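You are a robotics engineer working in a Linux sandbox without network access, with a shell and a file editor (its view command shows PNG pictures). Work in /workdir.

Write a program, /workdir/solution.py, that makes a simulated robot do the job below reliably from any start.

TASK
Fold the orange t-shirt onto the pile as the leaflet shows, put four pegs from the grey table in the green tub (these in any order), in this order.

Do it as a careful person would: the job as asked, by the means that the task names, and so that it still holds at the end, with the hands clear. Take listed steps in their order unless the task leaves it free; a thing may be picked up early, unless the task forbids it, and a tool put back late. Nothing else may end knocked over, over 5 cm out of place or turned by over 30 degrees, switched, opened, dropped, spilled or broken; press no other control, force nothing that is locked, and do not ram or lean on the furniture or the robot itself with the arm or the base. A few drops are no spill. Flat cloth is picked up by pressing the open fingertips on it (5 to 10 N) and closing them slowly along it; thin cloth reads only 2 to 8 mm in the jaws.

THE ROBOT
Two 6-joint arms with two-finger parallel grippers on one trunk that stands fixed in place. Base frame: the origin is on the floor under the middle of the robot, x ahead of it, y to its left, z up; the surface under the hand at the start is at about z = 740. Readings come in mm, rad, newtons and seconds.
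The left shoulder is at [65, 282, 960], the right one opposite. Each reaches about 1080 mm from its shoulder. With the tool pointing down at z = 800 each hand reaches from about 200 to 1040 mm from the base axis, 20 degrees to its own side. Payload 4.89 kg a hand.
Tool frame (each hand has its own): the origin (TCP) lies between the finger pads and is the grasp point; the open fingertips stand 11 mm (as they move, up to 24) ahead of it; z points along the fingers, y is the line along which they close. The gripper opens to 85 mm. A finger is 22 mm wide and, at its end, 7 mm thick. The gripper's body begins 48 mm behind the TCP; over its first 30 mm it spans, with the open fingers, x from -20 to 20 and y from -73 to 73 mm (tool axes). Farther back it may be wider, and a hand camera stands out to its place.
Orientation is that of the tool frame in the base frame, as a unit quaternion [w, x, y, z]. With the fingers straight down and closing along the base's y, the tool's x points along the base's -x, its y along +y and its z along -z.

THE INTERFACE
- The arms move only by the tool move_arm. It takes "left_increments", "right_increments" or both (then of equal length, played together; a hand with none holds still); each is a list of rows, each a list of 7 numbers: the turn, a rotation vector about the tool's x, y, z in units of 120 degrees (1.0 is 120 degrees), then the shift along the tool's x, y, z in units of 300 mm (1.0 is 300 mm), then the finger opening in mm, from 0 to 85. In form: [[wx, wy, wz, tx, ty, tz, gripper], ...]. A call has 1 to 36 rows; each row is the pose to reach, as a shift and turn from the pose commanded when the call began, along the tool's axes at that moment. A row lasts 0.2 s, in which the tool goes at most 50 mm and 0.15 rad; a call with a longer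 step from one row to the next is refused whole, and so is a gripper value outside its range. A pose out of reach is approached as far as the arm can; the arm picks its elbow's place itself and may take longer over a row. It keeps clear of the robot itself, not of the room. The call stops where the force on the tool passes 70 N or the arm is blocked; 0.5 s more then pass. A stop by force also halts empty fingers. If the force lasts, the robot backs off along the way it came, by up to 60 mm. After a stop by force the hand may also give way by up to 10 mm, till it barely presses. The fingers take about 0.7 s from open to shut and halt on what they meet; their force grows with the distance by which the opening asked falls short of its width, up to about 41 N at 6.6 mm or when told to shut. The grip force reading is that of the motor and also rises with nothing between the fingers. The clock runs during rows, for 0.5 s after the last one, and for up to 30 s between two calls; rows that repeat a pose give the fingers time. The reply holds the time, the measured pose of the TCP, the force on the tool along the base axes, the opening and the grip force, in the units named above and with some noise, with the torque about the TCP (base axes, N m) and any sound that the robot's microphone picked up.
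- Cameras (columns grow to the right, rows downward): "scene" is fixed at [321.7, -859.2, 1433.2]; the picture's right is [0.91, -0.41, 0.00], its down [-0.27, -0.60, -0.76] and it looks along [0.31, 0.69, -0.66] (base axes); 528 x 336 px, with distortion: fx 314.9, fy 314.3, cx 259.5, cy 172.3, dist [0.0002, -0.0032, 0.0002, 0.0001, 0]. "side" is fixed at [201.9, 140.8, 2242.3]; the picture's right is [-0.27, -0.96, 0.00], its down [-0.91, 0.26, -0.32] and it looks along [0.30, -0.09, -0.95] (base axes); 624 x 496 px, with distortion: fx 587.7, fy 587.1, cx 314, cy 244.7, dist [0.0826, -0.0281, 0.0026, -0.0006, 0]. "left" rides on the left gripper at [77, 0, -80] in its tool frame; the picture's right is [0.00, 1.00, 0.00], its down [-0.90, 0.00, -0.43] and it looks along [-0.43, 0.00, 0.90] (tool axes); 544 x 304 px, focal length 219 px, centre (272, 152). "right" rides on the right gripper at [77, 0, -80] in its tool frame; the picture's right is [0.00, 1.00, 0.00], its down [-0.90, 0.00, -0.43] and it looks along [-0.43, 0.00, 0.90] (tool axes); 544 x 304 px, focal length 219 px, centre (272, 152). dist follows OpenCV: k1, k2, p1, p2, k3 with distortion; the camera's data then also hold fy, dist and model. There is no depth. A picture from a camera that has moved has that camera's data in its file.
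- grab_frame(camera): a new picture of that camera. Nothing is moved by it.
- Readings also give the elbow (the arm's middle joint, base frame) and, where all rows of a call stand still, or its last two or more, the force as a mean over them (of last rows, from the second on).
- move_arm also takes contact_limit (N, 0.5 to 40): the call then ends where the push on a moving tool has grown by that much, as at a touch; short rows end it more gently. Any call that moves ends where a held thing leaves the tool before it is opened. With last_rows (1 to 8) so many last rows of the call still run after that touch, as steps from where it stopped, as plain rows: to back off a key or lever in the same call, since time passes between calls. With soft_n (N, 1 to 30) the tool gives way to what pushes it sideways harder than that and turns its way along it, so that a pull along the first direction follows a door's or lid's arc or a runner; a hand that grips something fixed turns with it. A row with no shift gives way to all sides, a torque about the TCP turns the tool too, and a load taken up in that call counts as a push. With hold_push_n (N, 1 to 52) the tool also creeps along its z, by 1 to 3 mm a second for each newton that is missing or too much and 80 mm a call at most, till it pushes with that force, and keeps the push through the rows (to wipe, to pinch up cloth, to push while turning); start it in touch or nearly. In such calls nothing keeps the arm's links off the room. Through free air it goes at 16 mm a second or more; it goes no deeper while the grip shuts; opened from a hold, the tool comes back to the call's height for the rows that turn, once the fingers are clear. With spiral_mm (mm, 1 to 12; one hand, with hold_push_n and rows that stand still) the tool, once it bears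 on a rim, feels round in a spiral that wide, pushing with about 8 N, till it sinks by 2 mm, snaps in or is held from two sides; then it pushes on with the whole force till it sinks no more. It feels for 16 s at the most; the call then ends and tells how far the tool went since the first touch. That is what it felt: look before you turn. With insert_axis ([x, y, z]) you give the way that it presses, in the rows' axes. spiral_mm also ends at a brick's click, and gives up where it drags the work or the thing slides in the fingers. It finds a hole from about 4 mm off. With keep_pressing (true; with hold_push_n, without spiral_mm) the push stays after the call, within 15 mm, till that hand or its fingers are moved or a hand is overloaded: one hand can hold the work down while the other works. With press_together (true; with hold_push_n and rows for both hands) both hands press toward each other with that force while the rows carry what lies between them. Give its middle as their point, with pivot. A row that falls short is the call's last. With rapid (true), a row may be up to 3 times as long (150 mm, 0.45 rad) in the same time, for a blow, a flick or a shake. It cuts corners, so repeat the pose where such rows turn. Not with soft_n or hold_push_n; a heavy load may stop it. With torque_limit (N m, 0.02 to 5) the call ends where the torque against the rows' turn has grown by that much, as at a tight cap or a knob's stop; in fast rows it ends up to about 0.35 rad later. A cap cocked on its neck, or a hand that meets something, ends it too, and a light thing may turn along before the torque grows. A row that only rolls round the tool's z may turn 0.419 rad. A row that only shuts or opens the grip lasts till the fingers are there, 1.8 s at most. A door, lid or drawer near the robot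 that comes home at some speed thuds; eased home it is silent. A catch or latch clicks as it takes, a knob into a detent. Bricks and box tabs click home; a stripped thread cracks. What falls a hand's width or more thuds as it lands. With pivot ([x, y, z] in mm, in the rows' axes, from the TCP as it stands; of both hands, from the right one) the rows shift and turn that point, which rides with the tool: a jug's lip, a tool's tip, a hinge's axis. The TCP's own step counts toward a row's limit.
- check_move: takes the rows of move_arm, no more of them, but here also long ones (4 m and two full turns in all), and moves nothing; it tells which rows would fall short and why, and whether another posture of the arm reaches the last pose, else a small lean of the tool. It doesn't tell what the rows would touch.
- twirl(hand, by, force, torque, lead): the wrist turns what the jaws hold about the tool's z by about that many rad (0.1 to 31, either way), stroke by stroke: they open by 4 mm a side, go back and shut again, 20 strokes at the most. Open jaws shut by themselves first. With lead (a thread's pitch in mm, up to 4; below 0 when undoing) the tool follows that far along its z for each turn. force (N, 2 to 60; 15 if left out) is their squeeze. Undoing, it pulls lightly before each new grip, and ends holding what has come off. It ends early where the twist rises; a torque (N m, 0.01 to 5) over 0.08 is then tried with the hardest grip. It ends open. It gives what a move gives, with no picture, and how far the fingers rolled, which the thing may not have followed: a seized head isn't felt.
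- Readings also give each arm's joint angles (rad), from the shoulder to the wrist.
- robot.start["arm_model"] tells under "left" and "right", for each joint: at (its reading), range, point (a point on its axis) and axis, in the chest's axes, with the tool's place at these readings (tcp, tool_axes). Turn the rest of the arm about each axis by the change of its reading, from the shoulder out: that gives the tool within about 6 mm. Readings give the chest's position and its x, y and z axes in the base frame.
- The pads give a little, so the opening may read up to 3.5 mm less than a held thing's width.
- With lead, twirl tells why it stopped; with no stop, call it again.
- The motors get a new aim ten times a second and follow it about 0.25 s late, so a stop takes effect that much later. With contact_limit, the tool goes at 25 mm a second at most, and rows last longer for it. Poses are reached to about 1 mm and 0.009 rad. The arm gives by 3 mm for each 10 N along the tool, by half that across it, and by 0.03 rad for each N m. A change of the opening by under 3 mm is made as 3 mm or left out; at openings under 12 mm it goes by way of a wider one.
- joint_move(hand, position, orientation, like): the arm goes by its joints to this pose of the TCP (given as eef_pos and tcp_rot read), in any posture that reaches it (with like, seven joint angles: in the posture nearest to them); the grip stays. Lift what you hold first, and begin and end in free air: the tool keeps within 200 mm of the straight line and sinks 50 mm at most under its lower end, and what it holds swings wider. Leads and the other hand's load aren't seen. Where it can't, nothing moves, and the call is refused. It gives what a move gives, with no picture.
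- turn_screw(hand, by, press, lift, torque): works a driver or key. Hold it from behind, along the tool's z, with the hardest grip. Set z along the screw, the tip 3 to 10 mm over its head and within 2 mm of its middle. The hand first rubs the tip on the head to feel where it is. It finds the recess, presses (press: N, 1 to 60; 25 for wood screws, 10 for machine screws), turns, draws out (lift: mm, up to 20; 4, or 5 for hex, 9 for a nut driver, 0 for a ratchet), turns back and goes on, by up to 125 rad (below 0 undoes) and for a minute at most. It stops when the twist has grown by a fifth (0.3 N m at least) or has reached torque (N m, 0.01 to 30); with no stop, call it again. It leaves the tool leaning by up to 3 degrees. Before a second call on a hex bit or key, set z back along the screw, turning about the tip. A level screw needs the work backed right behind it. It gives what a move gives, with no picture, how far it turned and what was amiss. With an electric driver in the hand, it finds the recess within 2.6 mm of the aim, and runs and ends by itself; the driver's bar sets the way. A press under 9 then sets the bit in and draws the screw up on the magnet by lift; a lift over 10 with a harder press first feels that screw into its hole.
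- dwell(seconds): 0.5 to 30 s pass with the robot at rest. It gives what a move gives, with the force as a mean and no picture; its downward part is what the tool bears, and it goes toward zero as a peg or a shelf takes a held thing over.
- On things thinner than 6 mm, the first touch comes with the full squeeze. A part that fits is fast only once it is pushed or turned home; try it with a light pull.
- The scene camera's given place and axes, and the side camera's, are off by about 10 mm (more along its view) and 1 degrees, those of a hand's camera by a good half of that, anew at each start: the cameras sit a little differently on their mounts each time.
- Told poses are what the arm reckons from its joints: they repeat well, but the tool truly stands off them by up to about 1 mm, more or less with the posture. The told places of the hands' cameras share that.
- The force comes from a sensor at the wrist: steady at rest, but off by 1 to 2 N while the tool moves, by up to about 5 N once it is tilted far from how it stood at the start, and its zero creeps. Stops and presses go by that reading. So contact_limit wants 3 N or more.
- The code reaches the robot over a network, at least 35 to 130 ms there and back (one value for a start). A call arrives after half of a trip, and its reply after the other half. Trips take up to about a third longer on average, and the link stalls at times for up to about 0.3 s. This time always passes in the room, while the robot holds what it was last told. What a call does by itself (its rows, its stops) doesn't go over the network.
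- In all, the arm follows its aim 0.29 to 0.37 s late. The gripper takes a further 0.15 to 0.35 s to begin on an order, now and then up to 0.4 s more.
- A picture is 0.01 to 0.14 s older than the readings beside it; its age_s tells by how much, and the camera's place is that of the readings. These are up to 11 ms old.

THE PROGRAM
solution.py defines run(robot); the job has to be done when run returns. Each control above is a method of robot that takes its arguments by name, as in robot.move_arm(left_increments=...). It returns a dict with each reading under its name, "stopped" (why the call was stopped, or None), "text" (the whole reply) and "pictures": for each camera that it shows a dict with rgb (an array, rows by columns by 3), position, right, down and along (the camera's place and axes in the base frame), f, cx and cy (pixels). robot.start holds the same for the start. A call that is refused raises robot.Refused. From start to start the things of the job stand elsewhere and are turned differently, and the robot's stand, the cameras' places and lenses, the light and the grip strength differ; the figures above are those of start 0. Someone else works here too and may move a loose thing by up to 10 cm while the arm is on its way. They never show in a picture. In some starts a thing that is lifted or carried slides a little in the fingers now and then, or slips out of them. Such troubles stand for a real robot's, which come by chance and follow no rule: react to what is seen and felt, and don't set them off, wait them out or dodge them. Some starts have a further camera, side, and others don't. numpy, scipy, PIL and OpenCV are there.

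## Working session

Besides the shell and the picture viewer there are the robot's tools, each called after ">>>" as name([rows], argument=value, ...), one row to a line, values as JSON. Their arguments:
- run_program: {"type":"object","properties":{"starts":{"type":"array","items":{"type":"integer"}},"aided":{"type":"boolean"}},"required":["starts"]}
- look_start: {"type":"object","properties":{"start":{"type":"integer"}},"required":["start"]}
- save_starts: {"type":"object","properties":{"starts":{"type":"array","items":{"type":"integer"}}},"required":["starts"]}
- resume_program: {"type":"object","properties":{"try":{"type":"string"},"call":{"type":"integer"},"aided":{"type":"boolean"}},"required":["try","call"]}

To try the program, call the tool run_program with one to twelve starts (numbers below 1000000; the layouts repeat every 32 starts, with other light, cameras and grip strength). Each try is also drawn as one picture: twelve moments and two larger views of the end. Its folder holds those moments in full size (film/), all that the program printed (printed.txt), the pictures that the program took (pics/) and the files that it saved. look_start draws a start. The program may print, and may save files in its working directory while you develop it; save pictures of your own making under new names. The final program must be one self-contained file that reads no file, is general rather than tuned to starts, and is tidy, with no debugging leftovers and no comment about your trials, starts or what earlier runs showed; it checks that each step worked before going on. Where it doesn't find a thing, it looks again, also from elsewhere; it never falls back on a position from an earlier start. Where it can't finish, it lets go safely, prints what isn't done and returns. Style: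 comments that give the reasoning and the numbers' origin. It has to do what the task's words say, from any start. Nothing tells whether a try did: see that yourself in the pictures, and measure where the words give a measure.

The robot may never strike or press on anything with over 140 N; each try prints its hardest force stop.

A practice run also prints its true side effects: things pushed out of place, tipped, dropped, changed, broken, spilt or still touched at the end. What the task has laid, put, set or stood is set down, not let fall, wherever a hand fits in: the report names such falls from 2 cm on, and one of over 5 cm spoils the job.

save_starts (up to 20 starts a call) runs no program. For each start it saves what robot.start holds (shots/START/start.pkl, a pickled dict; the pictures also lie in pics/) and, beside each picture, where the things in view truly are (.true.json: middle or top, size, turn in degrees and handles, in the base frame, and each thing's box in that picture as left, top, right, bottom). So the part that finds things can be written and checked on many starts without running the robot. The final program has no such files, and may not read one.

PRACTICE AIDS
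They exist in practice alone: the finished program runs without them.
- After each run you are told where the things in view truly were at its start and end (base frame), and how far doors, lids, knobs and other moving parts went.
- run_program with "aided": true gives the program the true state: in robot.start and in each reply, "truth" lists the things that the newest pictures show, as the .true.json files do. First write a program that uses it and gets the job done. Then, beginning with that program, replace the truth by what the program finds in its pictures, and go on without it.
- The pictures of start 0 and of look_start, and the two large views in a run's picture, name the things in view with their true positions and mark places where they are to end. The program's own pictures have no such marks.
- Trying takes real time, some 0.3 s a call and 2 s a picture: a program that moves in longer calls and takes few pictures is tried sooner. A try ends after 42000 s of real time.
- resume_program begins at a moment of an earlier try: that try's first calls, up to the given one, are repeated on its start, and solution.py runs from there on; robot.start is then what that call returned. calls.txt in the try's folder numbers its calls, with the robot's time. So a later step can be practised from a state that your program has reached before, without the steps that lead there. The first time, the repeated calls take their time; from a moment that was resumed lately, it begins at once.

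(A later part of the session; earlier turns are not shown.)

```bash
cd /workdir; cat src/a_base.py src/b_see.py
```

```text
"""Fold the orange t-shirt onto the pile as the leaflet shows, then put the pegs in the tub.

Lengths are in mm and angles in degrees. Every place is measured in pictures just before it is
used; the constants are sizes of the robot and of the things, not places.
"""
from collections import namedtuple
from functools import partial
from itertools import product

import cv2
import numpy as np
from scipy.optimize import least_squares
from scipy.spatial import cKDTree
from scipy.spatial.distance import cdist
from scipy.spatial.transform import Rotation

HANDS = ("left", "right")
SIDE = {"left": 1, "right": -1}
TABLE = 740.0
UP = np.array([0.0, 0.0, 1.0])


class Trouble(Exception):
    """A step did not work out."""


class Miss(Trouble):
    """The cloth was not taken and lies as it did, so the step can be begun again."""


# ------------------------------------------------------------------------------------ geometry

def vec(*values):
    return np.array(values, float)


def unit(v):
    return v / np.linalg.norm(v)


def turn(axis, degrees):
    return Rotation.from_rotvec(unit(axis) * np.radians(degrees)).as_matrix()


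def heading(v):
    return np.degrees(np.arctan2(v[1], v[0]))


def level(point, z):
    """The point moved up or down to z above the table."""
    return vec(point[0], point[1], TABLE + z)


class Frame:
    """A place on the table with a direction: a runs along u, b to the left, z up from the top."""

    def __init__(self, origin, yaw):
        self.origin, self.yaw = level(origin, 0), yaw
        self.axes = turn(UP, yaw)
        self.u, self.v = self.axes[:, 0], self.axes[:, 1]

    def at(self, a, b, z=0.0):
        return self.origin + np.stack(np.broadcast_arrays(a, b, z), -1) @ self.axes.T

    def local(self, points):
        return (points - self.origin) @ self.axes

    def moved(self, a=0.0, b=0.0, yaw=0.0):
        return Frame(self.at(a, b), (self.yaw + yaw + 180) % 360 - 180)


def outline_of(right, left=None):
    """A counter-clockwise outline from its halves, each listed as (a, |b|) with rising a."""
    return np.array([(a, -b) for a, b in right] + (left or right)[::-1], float)


def rim_points(outline, step):
    """Points about `step` apart along an outline, and the outward normals there."""
    points, normals = [], []
    for p, q in zip(outline, np.roll(outline, -1, axis=0)):
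        count = int(round(np.linalg.norm(q - p) / step))
        for k in range(count):
            points.append(p + (q - p) * (k + 0.5) / count)
            normals.append(unit(q - p)[::-1] * (1, -1))
    return np.array(points), np.array(normals)


def depth_in(outline, frame, points):
    """How far each point lies within the outline placed at `frame` (below 0: outside)."""
    shape = outline.astype("f")
    return np.array([cv2.pointPolygonTest(shape, (float(a), float(b)), True)
                     for a, b, _ in frame.local(points)])


def block(outline, frame, height):
    """Points on the sides and the top of an upright thing with this outline."""
    rim = rim_points(outline, 8)[0]
    return np.vstack([frame.at(*rim.T, z) for z in np.linspace(0, height, int(height / 8) + 1)]
                     + [frame.at(*rim.T * share, height) for share in (0.25, 0.5, 0.75)])


# -------------------------------------------------------------------------------------- things
# Sizes as measured in pictures from above. The shirt's a runs from the back of the neck to the
# hem. After the collar come shoulder, upper sleeve, its tip, end of the cuff, armpit and hem.

SHIRT_LENGTH, SHIRT_HALF, COLLAR_TIP = 433, 166, -15
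PILE_LENGTH, PILE_HALF, PILE_TOP = 229, 94.5, 42
COLLAR = [(0, 0), (-3, 30), (COLLAR_TIP, 53), (-3, 66)]
SLEEVE_TIP, CUFF_END = (92, 260), (187, 204)
OPEN_SIDE = COLLAR + [(24, 135), (51, 190), SLEEVE_TIP, CUFF_END, (171, SHIRT_HALF),
                      (SHIRT_LENGTH, SHIRT_HALF)]
FOLDED_SIDE = COLLAR + [(8, PILE_HALF), (SHIRT_LENGTH, PILE_HALF)]
SHIRT, STRIP = outline_of(OPEN_SIDE), outline_of(FOLDED_SIDE)
PACKET = outline_of(FOLDED_SIDE[:-1] + [(PILE_LENGTH + COLLAR_TIP, PILE_HALF)])
# The others lie about their middles. The pile's a runs toward its collar, and its outline is
# that of the top shirt's rounded rim, 8 mm under the top.
PILE = outline_of([(-109, 0), (-108, 40), (-104, 76), (-90, 85), (-20, 88), (86, 88), (97, 64),
                   (106, 50), (97.5, 28), (95, 0)])
TUB, TUB_TOP = outline_of([(-85.5, 56), (-71, 70.5), (71, 70.5), (85.5, 56)]), 55
PEG, PEG_TOP = outline_of([(-53.5, 8), (53.5, 8)]), 16
# The leaflet's face leans back by 27 degrees; a row of orange drawings runs across it.
LEAFLET_HALF, LEAFLET_TOP, LEAFLET_DEPTH, LEAFLET_SLOPE, DRAWINGS = 210, 265, 193, 0.51, 165


# -------------------------------------------------------------------------------------- seeing

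CAMERA = vec(77, 0, -80)
CAMERA_AXES = np.array([[0, 1, 0], [-0.903, 0, -0.43], [-0.43, 0, 0.903]]).T


def fingertip(opening):
    """How far the fingertips stand ahead of the TCP: 11 mm open, 24 mm shut, on an arc."""
    return np.sqrt(57.15 ** 2 - (opening / 2 - 5.5) ** 2) - 32.55


class View:
    """One picture. A hand's camera comes with that hand's opening, as the fingers hide a part."""

    def __init__(self, picture, opening=None, mount=np.zeros(6)):
        self.picture, self.opening = picture, opening
        self.remount(mount)
        rgb = cv2.GaussianBlur(np.asarray(picture["rgb"], np.float32), (0, 0), 0.6) + 6
        # The grey table fills much of every picture and tells the camera's colour cast.
        tint = rgb / rgb.mean(2, keepdims=True)
        grey = (np.abs(tint - 1).max(2) < 0.13) & (rgb.mean(2) > 70)
        table = np.median(rgb[grey], 0) if grey.mean() > 0.03 else vec(140, 140, 140)
        rgb *= (table.mean() / table).astype("f")
        r, g, b = np.moveaxis(rgb / (rgb.mean(2, keepdims=True) + 10), 2, 0)
        # Each score is about 1 on its thing and about 0 on the table.
        self.score = {"orange": (r - g) / 0.47,
                      "blue": np.minimum(b - g, g - r) / 0.24,
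                      "green": np.minimum(g - r, g - b) / 0.42,
                      "wood": np.minimum((r - b) / 0.40, (g - b) / 0.22),
                      "dark": 1 - rgb.max(2) / np.float32(table.mean())}

    def remount(self, mount):
        """Corrects the told camera place by a turn vector (rad) and a shift in its own axes."""
        told = np.array([self.picture[k] for k in ("right", "down", "along")], float).T
        self.axes = told @ Rotation.from_rotvec(mount[:3]).as_matrix()
        self.place = vec(*self.picture["position"]) + told @ mount[3:]
        self.tool_axes = told @ CAMERA_AXES.T
        self.tcp = vec(*self.picture["position"]) - self.tool_axes @ CAMERA

    def pixels(self, points):
        p = self.picture
        x, y, z = np.moveaxis((points - self.place) @ self.axes, -1, 0)
        x, y = np.where(z > 1, (x, y) / np.maximum(z, 1), 9.0).clip(-2, 2)
        if p.get("dist") is not None:
            k1, k2, p1, p2, k3 = p["dist"]
            r = x * x + y * y
            x, y = (x * k + 2 * p1 * x * y + p2 * (r + 2 * x * x),
                    y * k + 2 * p2 * x * y + p1 * (r + 2 * y * y))
        return p["f"] * x + p["cx"] - 0.5, (p.get("fy") or p["f"]) * y + p["cy"] - 0.5

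    def sample(self, colour, points):
        """The colour's score at points (rows, columns, 3); NaN where the camera can't see."""
        u, v = self.pixels(points)
        value = cv2.remap(self.score[colour], u.astype("f"), v.astype("f"), cv2.INTER_LINEAR,
                          borderMode=cv2.BORDER_CONSTANT, borderValue=np.nan)
        if self.opening is not None:
            # Where the line of sight passes the level of the fingertips, the fingers (22 mm wide)
            # and their links hide what lies outside the opening; 7 mm are allowed for the mount.
            eye = (self.place - self.tcp) @ self.tool_axes
            ray = (points - self.place) @ self.tool_axes
            hit = eye + ray * ((fingertip(self.opening) - eye[2]) / np.maximum(ray[..., 2:], 1))
            value[(hit[..., 0] < 11 + 7) & (np.abs(hit[..., 1]) > self.opening / 2 - 7)] = np.nan
        return value


def seen(views, colour, points):
    """The least score among the views: what stands high is cut down to its footprint."""
    return np.fmin.reduce([view.sample(colour, points) for view in views])


def edges(views, colour, points, normals, span):
    """How far along each normal (within `span`) the colour ends; NaN where that isn't seen."""
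    steps = np.arange(-span, span + 1.0)
    value = seen(views, colour, points[:, None] + normals[:, None] * steps[:, None])
    found = np.full(len(points), np.nan)
    for i, row in enumerate(value):
        ends = np.flatnonzero((row[:-1] >= 0.5) & (row[1:] < 0.5))
        if len(ends):
            k = ends[-1]
            found[i] = steps[k] + (row[k] - 0.5) / (row[k] - row[k + 1])
    return found


def edge_offset(views, point, out, span):
    """How far along `out` the shirt's edge is from `point`, over a finger's width; else NaN."""
    points = point + np.cross(UP, out) * np.linspace(-10, 10, 9)[:, None]
    off = edges(views, "orange", points, np.tile(out, (9, 1)), span)
    return np.nanmedian(off) if np.isfinite(off).sum() >= 3 else np.nan


def patches(views, colour, z, step):
    """The patches of a colour at height z over all that the arms reach, largest first, each as
    the list of its grid points. Specks under 3 square cm are left out."""
    def spread(x, y, step):
        return Frame((0, 0), 0).at(np.arange(*x, step)[:, None], np.arange(*y, step), z)

    coarse = spread((150, 1250), (-1000, 1000), 5)
    coarse = coarse[seen(views, colour, coarse) > 0.5]
    if not len(coarse):
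        return []
    grid = spread(*np.c_[coarse.min(0) - 15, coarse.max(0) + 15][:2], step)
    mask = (seen(views, colour, grid) > 0.5).astype(np.uint8)
    found = []
    for contour in cv2.findContours(mask, cv2.RETR_EXTERNAL, cv2.CHAIN_APPROX_SIMPLE)[0]:
        if cv2.contourArea(contour) * step ** 2 > 300:
            found.append(grid[cv2.drawContours(mask * 0, [contour], -1, 1, -1) > 0])
    return sorted(found, key=len, reverse=True)


def outline_offsets(views, colour, outline, frame, z, span):
    """Rim points of the outline at `frame`, their normals, and how far off the seen edge is."""
    rim, normal = rim_points(outline, 12)
    points, normals = frame.at(*rim.T, z), normal @ frame.axes[:, :2].T
    return points, normals, edges(views, colour, points, normals, span)


def fit_outline(views, colour, outline, frame, z):
    """Moves `frame` onto the seen edges. Also gives the share of the rim that fits to 8 mm."""
    for span in (40, 20, 12):
        points, normals, off = outline_offsets(views, colour, outline, frame, z, span)
        ok = np.isfinite(off)
        if ok.sum() < 12:
            return frame, 0.0
        lever = np.cross(points - frame.origin, normals)[:, 2] * np.pi / 180
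        effect = np.c_[normals @ frame.u, normals @ frame.v, lever][ok]
        fit = least_squares(lambda x: effect @ x - off[ok], np.zeros(3), loss="soft_l1", f_scale=2)
        frame = frame.moved(*fit.x)
    return frame, np.sum(np.abs(fit.fun) < 8) / len(off)


def find_outline(views, colour, outline, z, yaws=range(-180, 180, 45)):
    """Looks for a known outline, turned every way, on the patches of about its size. Gives the
    frame that fits best and the share of the rim that fits."""
    moments = cv2.moments(outline.astype("f"))
    area, middle = moments["m00"], moments["m10"] / moments["m00"]
    found = [patch for patch in patches(views, colour, z, 3) if 0.4 < len(patch) * 9 / area < 2]
    best, least = (None, 0.0), np.inf
    for patch, yaw in product(found, yaws):
        start = Frame(patch.mean(0), yaw).moved(-middle)
        frame, share = fit_outline(views, colour, outline, start, z)
        off = outline_offsets(views, colour, outline, frame, z, 12)[2]
        misfit = np.nan_to_num(np.abs(off), nan=12).mean()
        if misfit < least:
            best, least = (frame, share), misfit
    return best


def find_pegs(view):
    """Frames of the wooden sticks of a peg's size that show whole in this view."""
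    pegs = []
    for patch in patches([view], "wood", PEG_TOP / 2, 1.5):
        spread = np.linalg.eigh(np.cov(patch.T))[1]
        frame = Frame(patch.mean(0), heading(spread[:, -1]))
        along = frame.local(patch)[:, 0]
        length = np.ptp(along)
        # Seen from aslant a peg looks larger.
        if 92 < length < 130 and 7 < len(patch) * 1.5 ** 2 / length < 28:
            frame = frame.moved((along.max() + along.min()) / 2)
            # The shirt is redder than wood and the floor paler. A peg has bare table beside it.
            wood, orange = (view.sample(hue, patch[None]).mean() for hue in ("wood", "orange"))
            beside = frame.at(np.arange(-40, 41, 5), vec(-20, 20)[:, None])
            bare = (view.sample("wood", beside) < 0.3) & (view.sample("dark", beside) < 0.6)
            if wood > 0.65 and orange < 0.6 * wood and bare.mean() > 0.6:
                pegs.append(frame)
    return pegs


def find_leaflet(views, behind):
    """Frame at the middle of the leaflet's foot, from the row of drawings beyond `behind`."""
    row = [patch for patch in patches(views, "orange", DRAWINGS, 2)
           if behind.local(patch)[:, 0].min() > 0]
    if len(row) < 4:
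        return None
    middles = np.array([patch.mean(0) for patch in row])
    frame = Frame(middles.mean(0), -np.degrees(np.arctan(np.polyfit(*middles.T[1::-1], 1)[0])))
    across = frame.local(middles)[:, 1]
    return frame.moved(-DRAWINGS * LEAFLET_SLOPE - 12, (across.max() + across.min()) / 2)


def calibrate(shots, frame):
    """Finds how each hand's camera sits on its mount, from (hand, view) pairs of the spread shirt.

    The told places are off by some 5 mm and half a degree, too much for pinching an edge. The
    outline must come to lie at one place in all views, whose heights and turns differ.
    """
    x = np.zeros(15)
    for span in (30, 12, 8):
        rays = []
        for hand, view in shots:
            points, normals, off = outline_offsets([view], "orange", SHIRT, frame, 1.5, span)
            ok = np.isfinite(off)
            sight = (points[ok] + normals[ok] * off[ok, None] - view.place) @ view.axes
            rays.append((hand, view, sight, frame.local(points[ok]), normals[ok] @ frame.axes))

        def misses(x):
            moved, out = frame.moved(*x[:3]), [x[3:] / np.tile(np.repeat([0.01, 5], 3), 2)]
            for hand, view, sight, rim, normal in rays:
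                view.remount(x[3:9] if hand == "left" else x[9:])
                ray = sight @ view.axes.T
                hit = view.place + ray * (TABLE + 1.5 - view.place[2]) / ray[:, 2:]
                out.append(np.sum((moved.local(hit) - rim) * normal, 1) / 1.5)
            return np.concatenate(out)

        x = least_squares(misses, x, loss="soft_l1", x_scale="jac").x
        misses(x)
        frame, x[:3] = frame.moved(*x[:3]), 0
    return frame, {"left": x[3:9], "right": x[9:]}
```

```bash
cd /workdir; cat src/c_arms.py src/d_place.py
```

```text
# ---------------------------------------------------------------------------------------- arms

# The arms are kept this far apart: the robot halts them at up to 10 mm in `arm_shape`'s terms.
APART = 22


class Pose(namedtuple("Pose", "place axes opening")):
    """Place of the TCP, tool axes (as columns) and the opening asked."""

    @property
    def tip(self):
        return self.place + self.axes[:, 2] * fingertip(self.opening)


def pose_at(tip, axes, opening=0.0):
    return Pose(tip - axes[:, 2] * fingertip(opening), axes, opening)


def upright(hand, closing, lean=0.0):
    """Tool axes with the fingers down, closing along `closing`; the wrist leans that way by `lean`.

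    The camera goes toward the robot and the hand's own side, away from the other hand; this also
    keeps the last joint within its range.
    """
    y = closing if np.cross(UP, closing) @ vec(-1, 0.6 * SIDE[hand], 0) > 0 else -closing
    return turn(np.cross(UP, closing), lean) @ np.c_[np.cross(UP, y), y, -UP]


def shoulder(hand):
    return vec(60, 420 * SIDE[hand], 960)


def nearer_hand(frame):
    return min(HANDS, key=lambda hand: np.linalg.norm(shoulder(hand) - frame.origin))


def arm_plane(hand, pose):
    """The wrist's middle, the point before it that the arm has to reach, and the directions
    ahead and to the left of the arm's upright plane. The lengths are those of `arm_model`."""
    wrist = pose.place - 242 * pose.axes[:, 2]
    way = wrist - shoulder(hand)
    aside = np.degrees(np.arcsin(134 / max(134, np.hypot(*way[:2]))))
    ahead, left, _ = turn(UP, heading(way) + SIDE[hand] * aside).T
    return wrist, wrist - 100 * unit(np.cross(pose.axes[:, 2], left)), ahead, left


def spare_reach(hand, pose):
    """How far the arm is from being stretched out (817 mm) or folded onto itself (165 mm), less
    a margin. It also has to stay 90 mm ahead of its first axis, or that would have to whirl."""
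    _, knuckle, ahead, _ = arm_plane(hand, pose)
    out, up = (knuckle - shoulder(hand)) @ np.c_[ahead, UP]
    return min(802 - np.hypot(out, up), np.hypot(out, up) - 172, out - 90)


def tilt(pose):
    return np.degrees(np.arccos(min(1, -pose.axes[2, 2])))


def arm_shape(hand, pose):
    """The arm as rows of balls: their middles and radii."""
    wrist, knuckle, ahead, left = arm_plane(hand, pose)
    base, out, (x, y, z) = shoulder(hand), SIDE[hand] * left, pose.axes.T
    far, high = (knuckle - base) @ np.c_[ahead, UP]
    span = np.clip(np.hypot(far, high), 40, 816)
    rise = np.arctan2(high, far) + np.arccos((425 ** 2 + span ** 2 - 392 ** 2) / (850 * span))
    elbow, tcp = base + 425 * (ahead * np.cos(rise) + UP * np.sin(rise)), pose.place
    links = [(base - 158 * out - 25 * ahead, base - 158 * out + 25 * ahead, 66),
             (base - 150 * out, elbow - 150 * out, 60), (elbow - 160 * out, elbow - 20 * out, 62),
             (elbow - 7 * out, knuckle + 127 * out, 42),
             (knuckle + 150 * out, knuckle + 120 * out, 56), (knuckle + 120 * out, knuckle, 44),
             (knuckle + 0.28 * (knuckle - wrist), wrist, 42), (wrist - 31 * z, tcp - 100 * z, 42),
             (tcp - 80 * z, tcp - 85 * z + 77 * x, 24)]
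    for s in (y, -y):
        pad = s * (pose.opening / 2 + 3)
        links += [(pose.tip + pad - 8 * z, tcp + pad - 20 * z, 9),
                  (tcp + pad + 6 * s - 28 * z, tcp + 50 * s - 68 * z, 16)]
    starts, ends, radii = (np.array(column) for column in zip(*links))
    middles = starts + (ends - starts) * np.linspace(0, 1, 10)[:, None, None]
    return middles.reshape(-1, 3), np.tile(radii, 10)


def gap(poses):
    """The least distance between the two arms."""
    (p, r), (q, s) = (arm_shape(hand, poses[hand]) for hand in HANDS)
    return (cdist(p, q) - r[:, None] - s).min()


def clearance(room, hand, pose):
    """The least distance between an arm and the points of `room`; 40 mm if it is more."""
    middles, radii = arm_shape(hand, pose)
    return min(40, (room.query(middles, distance_upper_bound=100)[0] - radii).min())


def shortfalls(poses, others, apart=APART):
    """How far the poses (hand: pose) are out of reach, and how far the arms are too close to each
    other. A hand without a pose is as in `others`, if it is there."""
    both = {**others, **poses}
    margins = [spare_reach(*item) for item in poses.items()]
    return np.minimum(0, margins + [0.4 * (gap(both) - apart) if len(both) == 2 else 0])


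def eased(goals, others, apart=APART):
    """The goals, leaned about their fingertips as little as it takes to have no shortfalls."""

    def leaned(x):
        leans = Rotation.from_rotvec(np.c_[x.reshape(-1, 2), np.zeros(len(goals))], degrees=True)
        return {hand: pose_at(pose.tip, lean @ pose.axes, pose.opening)
                for (hand, pose), lean in zip(goals.items(), leans.as_matrix())}

    def faults(x):
        return np.r_[x / 10, shortfalls(leaned(x), others, apart)]

    if not shortfalls(goals, others, apart).any():
        return goals
    # The search starts from the poses as asked or from upright ones, whichever is less amiss.
    righted = np.degrees([np.cross(UP, pose.axes[:, 2])[:2] for pose in goals.values()]).ravel()
    x = min(0 * righted, righted, key=lambda x: np.linalg.norm(faults(x)))
    return leaned(least_squares(faults, x, max_nfev=40, ftol=1e-3).x)


def steps(start, ways, speed=240, apart=APART):
    """Rows (hand: pose) that lead the hands from `start` through their ways' poses together.
    The poses are eased, unless `apart` is None."""
    rows = []
    for poses in zip(*ways.values()):
        goals = eased(dict(zip(ways, poses)), start, apart) if apart else dict(zip(ways, poses))
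        legs = {hand: (start[hand], goal, Rotation.from_matrix(start[hand].axes.T @ goal.axes))
                for hand, goal in goals.items()}
        # A row lasts 0.2 s and may turn by 0.15 rad.
        count = int(1 + max(max(np.linalg.norm(q.place - p.place) / (0.2 * speed),
                                twist.magnitude() / 0.147) for p, q, twist in legs.values()))
        for f in np.arange(1, count + 1) / count:
            rows.append({hand: Pose(p.place + (q.place - p.place) * f,
                                    p.axes @ Rotation.from_rotvec(twist.as_rotvec() * f).as_matrix(),
                                    p.opening + (q.opening - p.opening) * f)
                         for hand, (p, q, twist) in legs.items()})
        start = {**start, **goals}
    return rows


class Arms:
    """Moves the hands by poses in the base frame and takes their cameras' pictures."""

    def __init__(self, robot):
        self.robot, self.reply = robot, robot.start
        self.pose = {hand: self.measured(hand, 85.0) for hand in HANDS}
        self.mounts = {hand: np.zeros(6) for hand in HANDS}

    def measured(self, hand, opening):
        w, x, y, z = self.reply[hand + "_tcp_rot"]
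        axes = Rotation.from_quat([x, y, z, w]).as_matrix()
        return Pose(vec(*self.reply[hand + "_eef_pos"]), axes, opening)

    def width(self, hand):
        return self.reply[hand + "_grip_width"]

    def increment(self, hand, pose):
        place, axes, _ = self.pose[hand]
        twist = Rotation.from_matrix(axes.T @ pose.axes).as_rotvec() / np.radians(120)
        return np.r_[twist, (pose.place - place) @ axes / 300, np.clip(pose.opening, 0, 85)].tolist()

    def go(self, ways, speed=240, apart=APART, **options):
        """Leads each hand through its list of poses. Only a call that feels may end elsewhere."""
        feels = "hold_push_n" in options or "contact_limit" in options
        rows = steps(self.pose, ways, speed, apart)
        for part in np.array_split(rows, -(-len(rows) // 36)):
            self.reply = self.robot.move_arm(**options, **{
                hand + "_increments": [self.increment(hand, row[hand]) for row in part]
                for hand in ways})
            self.pose.update(part[-1])
            now = {hand: self.measured(hand, self.pose[hand].opening) for hand in ways}
            off = [max(np.linalg.norm(now[h].place - row[h].place) for h in ways) for row in rows]
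            short = any(np.linalg.norm(now[h].place - self.pose[h].place) > 10 for h in ways)
            if feels or short or self.reply["stopped"]:
                self.pose.update(now)
                if "other arm" in self.reply["text"] and apart and apart < 50:
                    # The rest of the way is gone with the arms leaned farther apart.
                    rest = {hand: [row[hand] for row in rows[np.argmin(off):]] for hand in ways}
                    return self.go(rest, speed, apart + 15, **options)
                if not feels:
                    raise Trouble(f"a move ended early ({self.reply['stopped'] or 'fell short'})")

    def view(self, hand):
        """A picture from a hand that rests in free air. What it read there is where it was told
        to be, so this also mends the reckoning after a touch."""
        self.pose[hand] = self.pose[hand]._replace(place=vec(*self.reply[hand + "_eef_pos"]))
        picture = self.robot.grab_frame(camera=hand)["pictures"][hand]
        return View(picture, min(self.width(hand), 85), self.mounts[hand])

    def travel(self, goals, room, height, vias=()):
        """Takes hands to their goals with the fingertips at least `height` above the table.

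        Of the ways tried (hands together or in turn, straight or by one of `vias`, low or over
        everything) it takes the shortest that keeps clear of the other arm and of `room`.
        """

        def way(hand, z, via):
            start, goal = self.pose[hand], goals[hand]
            first, last = (level(pose.tip, max(z, pose.tip[2] - TABLE)) for pose in (start, goal))
            middle = (first + last) / 2 if via is None else level(via, z)
            half = Rotation.from_matrix([start.axes, goal.axes]).mean().as_matrix()
            return [pose_at(first, start.axes, start.opening), pose_at(middle, half, goal.opening),
                    pose_at(last, goal.axes, goal.opening), goal]

        def rate(plan, limit):
            poses, cost, closest = self.pose, 0, np.inf
            for ways in plan:
                for row in steps(poses, ways):
                    poses = {**poses, **row}
                    margin = min(2 * gap(poses) - 20, *(clearance(room, *item) for item in row.items()),
                                 *(10 * (spare_reach(*item) + 5) for item in row.items()))
                    cost, closest = cost + 1 + max(0, 20 - margin), min(closest, margin)
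                    if cost >= limit:
                        return np.inf, closest
            return cost, closest

        goals, best, least, closest = eased(goals, self.pose), None, np.inf, -np.inf
        for z, via in product((height, LEAFLET_TOP + 50), (None, *vias)):
            together = {hand: way(hand, z, via) for hand in goals}
            in_turn = [{hand: together[hand]} for hand in goals]
            for plan in [[together], in_turn, in_turn[::-1]][:2 * len(goals) - 1]:
                if closest < 20:
                    cost, margin = rate(plan, least)
                    if cost < least:
                        best, least, closest = plan, cost, margin
        if closest < -15:
            raise Trouble("no free way for the arm")
        for ways in best:
            self.go(ways)


# ----------------------------------------------------------------------------------- workplace

class Workplace:
    """The arms, and where the things were last seen."""

    def __init__(self, robot):
        self.robot, self.arms = robot, Arms(robot)
        # `front` is at the middle of the shirt's near edge, with u away from the robot.
        self.front = self.shirt = self.pile = self.tub = self.leaflet = None
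        self.pegs, self.pile_top = [], PILE_TOP

    def room(self, *more, pegs=True):
        """All that the arms must keep off, as a tree of points."""
        parts = [vec(0, 0, 0), *more] + [block(PEG, peg, PEG_TOP) for peg in self.pegs if pegs]
        if self.pile:
            parts.append(block(PILE * 1.08, self.pile, self.pile_top))
        if self.tub:
            parts.append(block(TUB, self.tub, TUB_TOP))
        if self.leaflet:
            b, z = np.mgrid[-LEAFLET_HALF:LEAFLET_HALF:43j, 0:LEAFLET_TOP:28j].reshape(2, -1)
            back = LEAFLET_DEPTH + (LEAFLET_SLOPE - LEAFLET_DEPTH / LEAFLET_TOP) * z
            parts += [self.leaflet.at(LEAFLET_SLOPE * z, b, z), self.leaflet.at(back, b, z)]
            # A screen stands behind the table: nothing is known to be free past the last thing.
            last = max(np.vstack(parts)[:, 0].max(), *(peg.origin[0] for peg in self.pegs), 0)
            parts.append(Frame((last + 15, 0), 0).at(0, *np.mgrid[-999:999:20, 0:700:20].reshape(2, -1)))
        return cKDTree(np.vstack(parts))

    def travel(self, goals, height=110):
        self.arms.travel(goals, self.room(), height)

    def stand_by(self, *hands):
        """Takes hands out of the way, each to its own side."""
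        self.travel({hand: pose_at(self.front.at(150, SIDE[hand] * 380, 220),
                                   upright(hand, self.front.v), 60) for hand in hands})

    def look(self, frame, *places, hands=HANDS):
        """Pictures from the camera places (a, b, z, yaw) in `frame`, which the right hand mirrors.

        The hands tilt back by 12 degrees, so that the cameras look more nearly straight down.
        """
        views = []
        for a, b, z, yaw in places:
            goals = {}
            for hand in hands:
                axes = turn(UP, frame.yaw + SIDE[hand] * yaw) @ turn(vec(0, 1, 0), 180 + 12)
                tcp = frame.at(a, SIDE[hand] * b, z) - axes @ CAMERA
                goals[hand] = Pose(tcp, axes, 85)
            self.travel(goals)
            views += [self.arms.view(hand) for hand in hands]
        return views

    def find_shirt(self):
        """Finds the spread shirt, and sets the hands' cameras right by it."""
        views = [View(picture, 85 if camera in HANDS else None)
                 for camera, picture in self.robot.start["pictures"].items()]
        for _ in range(3):
            found = [patch for view in views for patch in patches([view], "orange", 1.5, 3)]
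            middle = max(found, key=len).mean(0) if found else vec(600, 0, TABLE)
            views = self.look(Frame(middle, 0), (-90, 200, 480, 0))
            shirt, share = find_outline(views, "orange", SHIRT, 1.5)
            if share > 0.45:
                break
        else:
            raise Trouble("no spread orange t-shirt is to be seen")
        self.front = shirt.moved(SHIRT_LENGTH, 0, 180)
        if abs(self.front.yaw) > 45:
            raise Trouble("the shirt's hem is not toward the robot")
        views = self.look(self.front, (130, 200, 480, 0), (200, 240, 340, -90), (30, 170, 260, -45))
        self.shirt, self.arms.mounts = calibrate(list(zip(HANDS * 3, views)), shirt)
        self.front = self.shirt.moved(SHIRT_LENGTH, 0, 180)

    def look_round(self, shift=0):
        """Finds pile, tub, leaflet and pegs. With `shift` the cameras stand elsewhere."""
        places = [(80, 420), (290, 420), (500, 420), (400, 140)]
        views = self.look(self.front, *[(a - shift, b - shift, 470, 0) for a, b in places])
        pile, share = find_outline(views[:4], "blue", PILE, PILE_TOP - 8)
        self.pile = pile if share > 0.5 else self.pile
        tub, share = find_outline(views, "green", TUB, TUB_TOP)
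        self.tub = tub if share > 0.5 else self.tub
        self.leaflet = find_leaflet(views[-2:], self.front.moved(SHIRT_LENGTH)) or self.leaflet
        # Of each peg the sighting from the nearest camera is kept.
        sightings = [(np.linalg.norm(peg.origin - view.place), peg)
                     for view in views for peg in find_pegs(view)]
        self.pegs = []
        for _, peg in sorted(sightings, key=lambda sighting: sighting[0]):
            in_tub = self.tub and depth_in(TUB, self.tub, peg.origin[None])[0] > 0
            if not in_tub and all(np.linalg.norm(peg.origin - p.origin) > 18 for p in self.pegs):
                self.pegs.append(peg)

    def find_things(self):
        for shift in (0, 60, -40):
            self.look_round(shift)
            if self.pile and self.tub and self.leaflet:
                return
        raise Trouble("the pile, the green tub or the leaflet is not to be seen")

    def see_shirt(self, outline, z, least=0.55):
        """Fits an outline to the shirt, looking from elsewhere if less than the share `least` of
        its rim fits. Gives the views."""
        half = outline[:, 0].max() / 2
        middle = Frame(self.shirt.at(half, 0), self.front.yaw)
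        for place in ((-90, 170, 200 + 1.3 * half, 0), (-130, 200, 480, -20)):
            views = self.look(middle, place)
            frame, share = fit_outline(views, "orange", outline, self.shirt, z)
            if share <= least:
                frame, share = find_outline(views, "orange", outline, z, [self.shirt.yaw])
            if share > least:
                self.shirt = frame
                return views
        raise Trouble("the shirt has not the shape that it should have now")

    def let_go(self):
        """Lowers what a hand still holds till it touches, opens, and draws the hands up."""
        arms = self.arms
        for hand in HANDS:
            pose = arms.pose[hand]
            if pose.opening < 1.5 < arms.width(hand):
                low = pose_at(level(pose.tip, 3), pose.axes)
                arms.go({hand: [low]}, contact_limit=5)
            pose = arms.pose[hand]._replace(opening=max(pose.opening, 30))
            high = level(pose.tip, max(150, pose.tip[2] - TABLE))
            arms.go({hand: [pose] * 3 + [pose_at(high, pose.axes, pose.opening)]})
```

```bash
cd /workdir; cat src/e_shirt.py
```

```text
# --------------------------------------------------------------------------------------- shirt

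# A place on the cloth's edge, and the level direction that leads off the cloth there.
Spot = namedtuple("Spot", "point out")
# A pinch: the inner finger stands `depth` within the edge, and the outer one, set just outside,
# sweeps the edge up to it. The thicker the cloth, the more the hand leans to the outer finger,
# which has to reach the table. `least` is the width that tells cloth from empty jaws.
Pinch = namedtuple("Pinch", "depth opening lean least")
# The hanging packet is set down this far past the pile's middle, so 40 mm past its edge.
TOUCH_DOWN = 155
SHEET, LAYERS, BUNDLE = Pinch(28, 32, 3, 1.5), Pinch(28, 34, 5, 2.0), Pinch(30, 42, 12, 4.0)


def on_edge(views, point, out, span=30):
    """The spot where the shirt is seen to end along `out`, near `point`; unseen, `point` itself."""
    return Spot(point + out * np.nan_to_num(edge_offset(views, point, out, span)), out)


def pinch_poses(spots, pinch, others):
    """The poses from which the pinches start, with the lowest corner 1 mm above the table.

    Where reach or the other arm calls for a lean, it goes mostly about the line of closing, as
    both fingers then still touch. A lean that lifts the outer finger counts most.
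    """

    def leaned(x):
        poses = {}
        for (hand, (point, out)), (aside, more) in zip(spots.items(), x.reshape(-1, 2)):
            axes = turn(out, aside) @ upright(hand, out, pinch.lean + more)
            corner = 11 * abs(axes[2, 0]) + (pinch.opening / 2 + 7) * abs(axes[2, 1])
            tip = level(point + out * (pinch.opening / 2 - pinch.depth), corner + 1)
            poses[hand] = pose_at(tip, axes, pinch.opening)
        return poses

    def amiss(x):
        poses = leaned(x)
        shut = {hand: closing(pose, spots[hand].out, 0) for hand, pose in poses.items()}
        return np.minimum(shortfalls(poses, others), shortfalls(shut, others))

    def faults(x):
        return np.r_[x[::2] / 10, np.maximum(x[1::2] / 6, -x[1::2] / 3), amiss(x)]

    x = least_squares(faults, np.zeros(2 * len(spots)), max_nfev=60).x
    if amiss(x).min() < -5:
        raise Trouble("the shirt's edge is out of reach")
    return leaned(x)


def closing(pose, out, opening):
    """The pose at a smaller opening, with the inner finger where it was and the lower one too."""
    y, half = outward(pose, out), (pose.opening - opening) / 2
    return pose_at(pose.tip - half * vec(y[0], y[1], abs(y[2])), pose.axes, opening)


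def backed(pose, distance):
    return pose._replace(place=pose.place - distance * pose.axes[:, 2])


def take_hold(work, spots, pinch, z=1.5, find_edge=HANDS):
    """Pinches the cloth at each hand's spot, whose edge lies z high. Gives the points held."""
    arms, held = work.arms, {}
    for attempt in range(4):
        todo = {hand: spot for hand, spot in spots.items() if hand not in held}
        down = pinch_poses(todo, pinch, arms.pose)
        work.travel({hand: backed(pose, 55) for hand, pose in down.items()}, 55 if attempt else 90)
        for hand, (point, out) in todo.items():
            view = arms.view(hand)
            if hand in find_edge:
                off = edge_offset([view], level(point, z), out, 25)
                if np.isnan(off):
                    raise Miss("the shirt's edge is not where it was")
                # After a miss the fingers take a little more, then a little less.
                todo[hand] = Spot(point + out * (off + (0, -3, 3, -6)[attempt]), out)
        down = pinch_poses(todo, pinch, arms.pose)
        arms.go({hand: [backed(pose, 30), backed(pose, 8), pose] for hand, pose in down.items()},
                apart=None)
        openings = pinch.opening * np.r_[1, 1, np.linspace(1, 0, 9)[1:], 0, 0]
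        arms.go({hand: [closing(pose, todo[hand].out, opening) for opening in openings]
                 for hand, pose in down.items()}, apart=None, hold_push_n=7)
        held.update({hand: spot.point - spot.out * pinch.depth for hand, spot in todo.items()
                     if arms.width(hand) >= pinch.least})
        if len(held) == len(spots):
            return held
        arms.go({hand: [pose, backed(pose, 30)] for hand, pose in down.items() if hand not in held},
                apart=None)
    if held:
        release(work, {hand: spots[hand].out for hand in held})
    raise Miss("the cloth won't be pinched")


def outward(pose, out):
    return pose.axes[:, 1] * np.sign(pose.axes[:, 1] @ out)


def release(work, outs, opening=36):
    """Lets the cloth go: the finger on its side stays put while the other one opens, then the
    hand rises off the edge and rights itself."""
    ways = {}
    for hand, out in outs.items():
        pose = work.arms.pose[hand]
        y = outward(pose, out)
        shift, slant = (y + 2 * UP * max(0, -y[2])) * opening / 2, np.degrees(np.arcsin(-y[2]))
        ways[hand] = [Pose(pose.place + shift * f, pose.axes, opening) for f in (0.1, 0.3, 0.6, 1)]
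        for z in (8, 18, 30, 45, 60, 75, 90):
            axes = turn(np.cross(UP, out), -np.clip(slant, 0, 0.22 * z)) @ pose.axes
            ways[hand].append(pose_at(pose.tip + shift + UP * z + out * min(z, 25), axes, opening))
    work.arms.go(ways)


def slide_off(work, hand, frame, opening=30):
    """Lets the thick fold go. The hand draws out level, toward the robot, so that its far finger
    lays the fold down instead of lifting it. Then it makes way to its own side."""
    pose, out = work.arms.pose[hand], -frame.u
    y = outward(pose, out)
    shift = (y + 1.4 * UP * max(0, -y[2])) * opening / 2
    way = [Pose(pose.place + shift * f, pose.axes, opening) for f in (0.1, 0.3, 0.6, 1)]
    for run, aside, z in ((8, 0, 2), (15, 0, 2), (23, 0, 2), (30, 0, 2), (38, 0, 2), (44, 0, 10),
                          (50, 5, 40), (35, 40, 80), (0, 110, 90)):
        tip = pose.tip + shift + out * run + frame.v * SIDE[hand] * aside + UP * z
        way.append(pose_at(tip, pose.axes, opening))
    work.arms.go({hand: way})


def landing_shift(work):
    """How far to the left to lay the turned shirt, whose sleeves then come between pile and tub.

    It leaves the most room round the shirt, up to the 40 mm that a hand needs. Also no arm may
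    point outward at the near end of the swing, or its shoulder would stand in the shirt's way.
    """
    front, things = work.front, work.room().data
    things = things[things[:, 2] == TABLE]

    def merit(b):
        room = -depth_in(SHIRT, front.moved(-8, b), things).max()
        outward_most = max(side * arm_plane(hand, pose_at(
            front.at(-20, b + side * 145, 475), upright(hand, front.u)))[2][1] for hand, side in SIDE.items())
        return min(40, room) - 0.05 * abs(b) - 100 * max(0, outward_most - 0.15)

    return max(range(-100, 101, 5), key=merit)


def spread(work, spots):
    """Lifts the shirt by its hem till it hangs free, swings it toward the robot and draws it out
    again over its front, which pulls it smooth. The hem ends at the far side."""
    front, shift = work.front, landing_shift(work)
    held = take_hold(work, spots, SHEET)

    def carry(*path, **options):
        ways = {hand: [] for hand in HANDS}
        for (a, z, lean, share), hand in product(path, HANDS):
            from_neck, across, _ = work.shirt.local(held[hand])
            b = np.interp(share, (0, 1), (front.local(held[hand])[1], SIDE[hand] * abs(across) + shift))
            axes = turn(front.v, lean) @ upright(hand, spots[hand].out)
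            ways[hand].append(pose_at(front.at(a - SHIRT_LENGTH + from_neck, b, z), axes))
        work.arms.go(ways, **options)

    hem = front.local(work.shirt.at(SHIRT_LENGTH, 0))[0]
    carry(((hem + 386) / 2, 200, 0, 0), (358, 370, 0, 0.5), (358, 475, 0, 1))
    # The swing is brisk, so that the sleeves fly out instead of being trodden under.
    carry((8, 475, 0, 1), (228, 230, 0, 1), speed=640, rapid=True)
    carry((228, 230, 0, 1), (390, 35, 15, 1), (430, 6, 20, 1))
    release(work, {hand: spot.out if abs(spot.out @ front.u) < 0.7 else front.u
                   for hand, spot in spots.items()})
    work.shirt = front.moved(-8, shift)


def turn_face_down(work, _):
    """Step 1, by the hem's corners."""
    hem, spots = work.shirt.moved(SHIRT_LENGTH, 0, 180), {}
    for hand, side in SIDE.items():
        # Close to its shoulder a hand has to lean outward, and then takes the corner's other edge.
        spots[hand] = Spot(hem.at(0, side * (SHIRT_HALF - 13)), -hem.u)
        if spare_reach(hand, pose_at(spots[hand].point, upright(hand, hem.u))) < -50:
            spots[hand] = Spot(hem.at(20, side * SHIRT_HALF), side * hem.v)
    spread(work, spots)


def shake_out(work, views):
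    """Spreads the turned shirt again if it doesn't lie flat; tells whether it did so.

    Flat, its outline is all plain orange. A turned-up cuff takes up to 20 square cm of that and
    does no harm; a turned-over sleeve, a pleat or the chest print take over 50.
    """
    shirt = work.shirt
    grid = shirt.at(np.arange(0, SHIRT_LENGTH, 10)[:, None], np.arange(-260, 260, 10), 2)
    inside = depth_in(SHIRT, shirt, grid.reshape(-1, 3)) > 10
    if np.sum(inside & (seen(views, "orange", grid).ravel() < 0.5)) < 25:
        return False
    spots = {}
    for hand, side in SIDE.items():
        flank = on_edge(views, shirt.at(SHIRT_LENGTH - 70, side * SHIRT_HALF, 2), side * shirt.v, 50)
        spots[hand] = on_edge(views, flank.point + 50 * shirt.u - 18 * flank.out, shirt.u, 50)
    spread(work, spots)
    return True


def sleeve_spot(work, views, side, hand):
    """Where to pinch a sleeve, and whether that is on its edge.

    Best is the cuff, near the sleeve's tip. Where the hand has no room there, or has to lean so
    that its outer finger is in the air, it goes down the cuff, to the upper edge, or farther in.
    """
    shirt = work.shirt
    tip, end = (shirt.at(a, side * b, 1.5) for a, b in (SLEEVE_TIP, CUFF_END))
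    down, room = unit(end - tip), work.room()
    out = np.cross(UP, down) * side
    if np.isnan(edge_offset(views, tip + 30 * down, out, 30)):
        # The sleeve is turned over, so it is taken at the fold that makes its outer edge.
        tip, down, out = shirt.at(85, side * 205, 3), shirt.u, side * shirt.v
    else:
        tip = on_edge(views, tip - 30 * out, -down).point + 30 * out
    tip = on_edge(views, tip + 30 * down, out, 50).point - 30 * down
    choices = [(Spot(tip + down * along, out), True) for along in (13, 30, 50, 70)]
    choices += [(Spot(tip - out * along, -down), True) for along in (14, 25)]
    choices += [(Spot(tip + down * along - out * inset, out), False)
                for inset, along in product((20, 40, 60), (13, 30, 50))]
    for spot, at_edge in choices:
        pose = pinch_poses({hand: spot}, SHEET, {})[hand]
        if clearance(room, hand, pose) > 2 and outward(pose, spot.out)[2] < 0.04:
            return spot, at_edge
    raise Trouble("a hand can't get at the sleeve")


def flap_way(shirt, side, hand, held, out):
    """The arc on which a held point goes over the fold line, and `out` as it ends up.

    The arc is flatter than a half circle, lest the shirt be lifted. The hand turns with the edge
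    and leans by 40 degrees to lay it down. The fold's bend takes up some 10 mm of cloth, less
    what the thick shoulder end spreads later on.
    """
    a, b, _ = shirt.local(held)
    line = PILE_HALF + np.interp(a, (100, 375), (2, 5))
    radius, swing = side * b - line, 2 * side * np.degrees(np.arcsin(out @ shirt.u))
    laid = out - 2 * shirt.v * (out @ shirt.v)
    way = []
    for f in np.linspace(0, 1, 11)[1:]:
        tip = shirt.at(a, side * (line + radius * np.cos(np.pi * f)),
                       2 + 0.8 * radius * np.sin(np.pi * f) + 11 * f)
        axes = turn(np.cross(UP, laid), 40 * f) @ turn(UP, swing * f) @ upright(hand, out)
        way.append(pose_at(tip, axes))
    return way, laid


def fold_side(work, views, side):
    """Steps 2 and 3: the hand of that side takes the flank near the hem, the other the sleeve."""
    shirt = work.shirt
    far, near = HANDS[::side]
    flank = on_edge(views, shirt.at(SHIRT_LENGTH - 58, side * SHIRT_HALF, 1.5), side * shirt.v)
    sleeve, at_edge = sleeve_spot(work, views, side, near)
    spots = {near: sleeve, far: flank}
    held = take_hold(work, spots, SHEET, find_edge=HANDS if at_edge else [far])
    arcs = {hand: flap_way(shirt, side, hand, held[hand], spots[hand].out) for hand in HANDS}
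    work.arms.go({hand: way for hand, (way, _) in arcs.items()}, speed=200)
    release(work, {hand: laid for hand, (_, laid) in arcs.items()})


def end_spots(work, views, a, b, z):
    """Two spots, b to either side of the middle, on the shirt's far edge, which is near `a`."""
    return {hand: on_edge(views, work.shirt.at(a, side * b, z), work.shirt.u)
            for hand, side in SIDE.items()}


def fold_hem(work, views):
    """Step 4, first half: the hem goes up to the collar."""
    shirt = work.shirt
    held = take_hold(work, end_spots(work, views, SHIRT_LENGTH, 68, 4), LAYERS, 4)
    ways = {hand: [] for hand in HANDS}
    for f, hand in product(np.linspace(0, 1, 13)[1:], HANDS):
        # The bend takes up cloth: the fold's outside comes 7 mm short of the arc's middle.
        a, b, _ = shirt.local(held[hand])
        middle = PILE_LENGTH + COLLAR_TIP + 7 + 3
        tip = shirt.at(middle + (a - middle) * np.cos(np.pi * f), b,
                       2 + 0.7 * (a - middle) * np.sin(np.pi * f) + 14 * f)
        ways[hand].append(pose_at(tip, upright(hand, shirt.u, -35 * f)))
    work.arms.go(ways, speed=220)
    release(work, {hand: -shirt.u for hand in HANDS})


def see_pile(work):
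    for place in ((-70, 0, 340, 0), (-110, -60, 480, 0)):
        views = work.look(work.pile, place, hands=[nearer_hand(work.pile)])
        pile, share = find_outline(views, "blue", PILE, PILE_TOP - 8)
        if share > 0.7:
            work.pile = pile
            return
    raise Trouble("the pile is not to be seen")


def slide_pile(work, distance):
    """Slides the whole pile to its left by about `distance`. Two open fingertips push its lowest
    shirt, which keeps it straight; the hand leans by 25 degrees to keep off the upper ones."""
    pile, hand = work.pile, nearer_hand(work.pile)
    way = pile.v * np.sign(distance)
    axes = turn(np.cross(way, UP), 25) @ upright(hand, pile.u)

    def beside(apart, z=8):
        return pose_at(level(pile.origin - way * (PILE_HALF + 10 + apart), z), axes, 85)

    work.stand_by(*(other for other in HANDS if other != hand))
    work.travel({hand: beside(35)})
    work.arms.go({hand: [beside(-abs(distance))]}, speed=60)
    work.arms.go({hand: [beside(25 - abs(distance)), beside(50 - abs(distance), 110)]})
    work.pile = pile.moved(0, distance)


def over(hand, frame, a, b, z, lean=0):
    return pose_at(frame.at(a, b, z), upright(hand, frame.u, lean))


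def out_of_reach_by(pile):
    """How far the pile has to go to its left for both hands to get past its far edge."""

    def reached(b):
        poses = {hand: over(hand, pile, TOUCH_DOWN, b + 70 * SIDE[hand], PILE_TOP + 220) for hand in HANDS}
        return all(spare_reach(hand, pose) > -2 and tilt(pose) < 55
                   for hand, pose in eased(poses, {}).items())

    for b in sorted(range(-200, 201, 10), key=abs):
        if reached(b):
            return b
    raise Trouble("the pile is out of reach")


def lay_on_pile(work, views):
    """Steps 4 and 5. Lifted by its fold the packet hangs collar down, its front away from the
    robot. The collar is set down past the pile's far edge and drawn on, and the fold is laid
    toward the robot: that turns the packet over and leaves it taut."""
    shirt, pile, length = work.shirt, work.pile, PILE_LENGTH + COLLAR_TIP
    held = take_hold(work, end_spots(work, views, length, 70, 8), BUNDLE, 8)
    lifts, lays = {}, {}
    for hand in HANDS:
        a, b, _ = shirt.local(held[hand])
        lifts[hand] = [over(hand, shirt, along, b, z, lean) for along, z, lean in
                       ((170, 40, 12), (130, 130, 8), (60, 200, 0), (50, 280, 0))]
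        # The packet's middle is to come over the pile's middle. As the left hand leans more, the
        # packet falls some 3 mm to that side.
        end = (length + COLLAR_TIP) / 2 - a + 2
        lays[hand] = [over(hand, pile, along, b - 3, PILE_TOP + z) for along, z in
                      ((TOUCH_DOWN, 238), (TOUCH_DOWN, 180), (60, 125), (end + 48, 55), (end, 12))]
    work.arms.go(lifts, speed=200)
    work.arms.go(lays, speed=200)
    # The hand on the pile's side goes first, as the other arm lies across its way.
    for hand in sorted(HANDS, key=lambda hand: hand != nearer_hand(pile)):
        slide_off(work, hand, pile)
    work.pile_top = PILE_TOP + 35


def misfit_on_pile(work):
    """How far the shirt's near, far, right and left edges stand out over the pile's."""
    work.stand_by(*HANDS)
    views = work.look(work.pile, (-70, 0, 400, 0), hands=[nearer_hand(work.pile)])
    found = [work.pile.local(patch) for patch in patches(views, "orange", PILE_TOP + 12, 1.5)]
    found = [points for points in found if np.abs(points.mean(0)[:2]).max() < PILE_HALF]
    if not found:
        raise Trouble("the shirt does not lie on the pile")
    a, b, _ = found[0].T
    return vec(-a.min(), a.max(), -b.min(), b.max()) - np.repeat([PILE_LENGTH / 2, PILE_HALF], 2)


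def attempt(work, step, *shape):
    """Does a step once the shirt shows the shape that it starts from; after a miss, anew."""
    for _ in range(2):
        try:
            return step(work, work.see_shirt(*shape))
        except Miss as miss:
            print(f"Looking again, because {miss}.")
    return step(work, work.see_shirt(*shape))


def fold_shirt(work):
    attempt(work, turn_face_down, SHIRT, 1.5)
    for _ in range(2):
        if not attempt(work, shake_out, SHIRT, 1.5, 0.3):
            break
    attempt(work, partial(fold_side, side=1), SHIRT, 1.5)
    attempt(work, partial(fold_side, side=-1), outline_of(OPEN_SIDE, FOLDED_SIDE), 4, 0.45)
    attempt(work, fold_hem, STRIP, 4)
    # It takes both hands to lay the packet without a pleat, so a far pile is fetched nearer for
    # the while. The shirt can't be dragged into place instead: the one under it would go along.
    see_pile(work)
    home = work.pile
    for _ in range(3):
        distance = out_of_reach_by(work.pile)
        if distance:
            slide_pile(work, distance + 10 * np.sign(distance))
            see_pile(work)
    attempt(work, lay_on_pile, PACKET, 10)
    misfit = misfit_on_pile(work)
    print("The shirt's edges (near, far, right, left) are off the pile's by", misfit.round(), "mm.")
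    if work.pile is not home:
        slide_pile(work, work.pile.local(home.origin)[1])
        misfit_on_pile(work)
```

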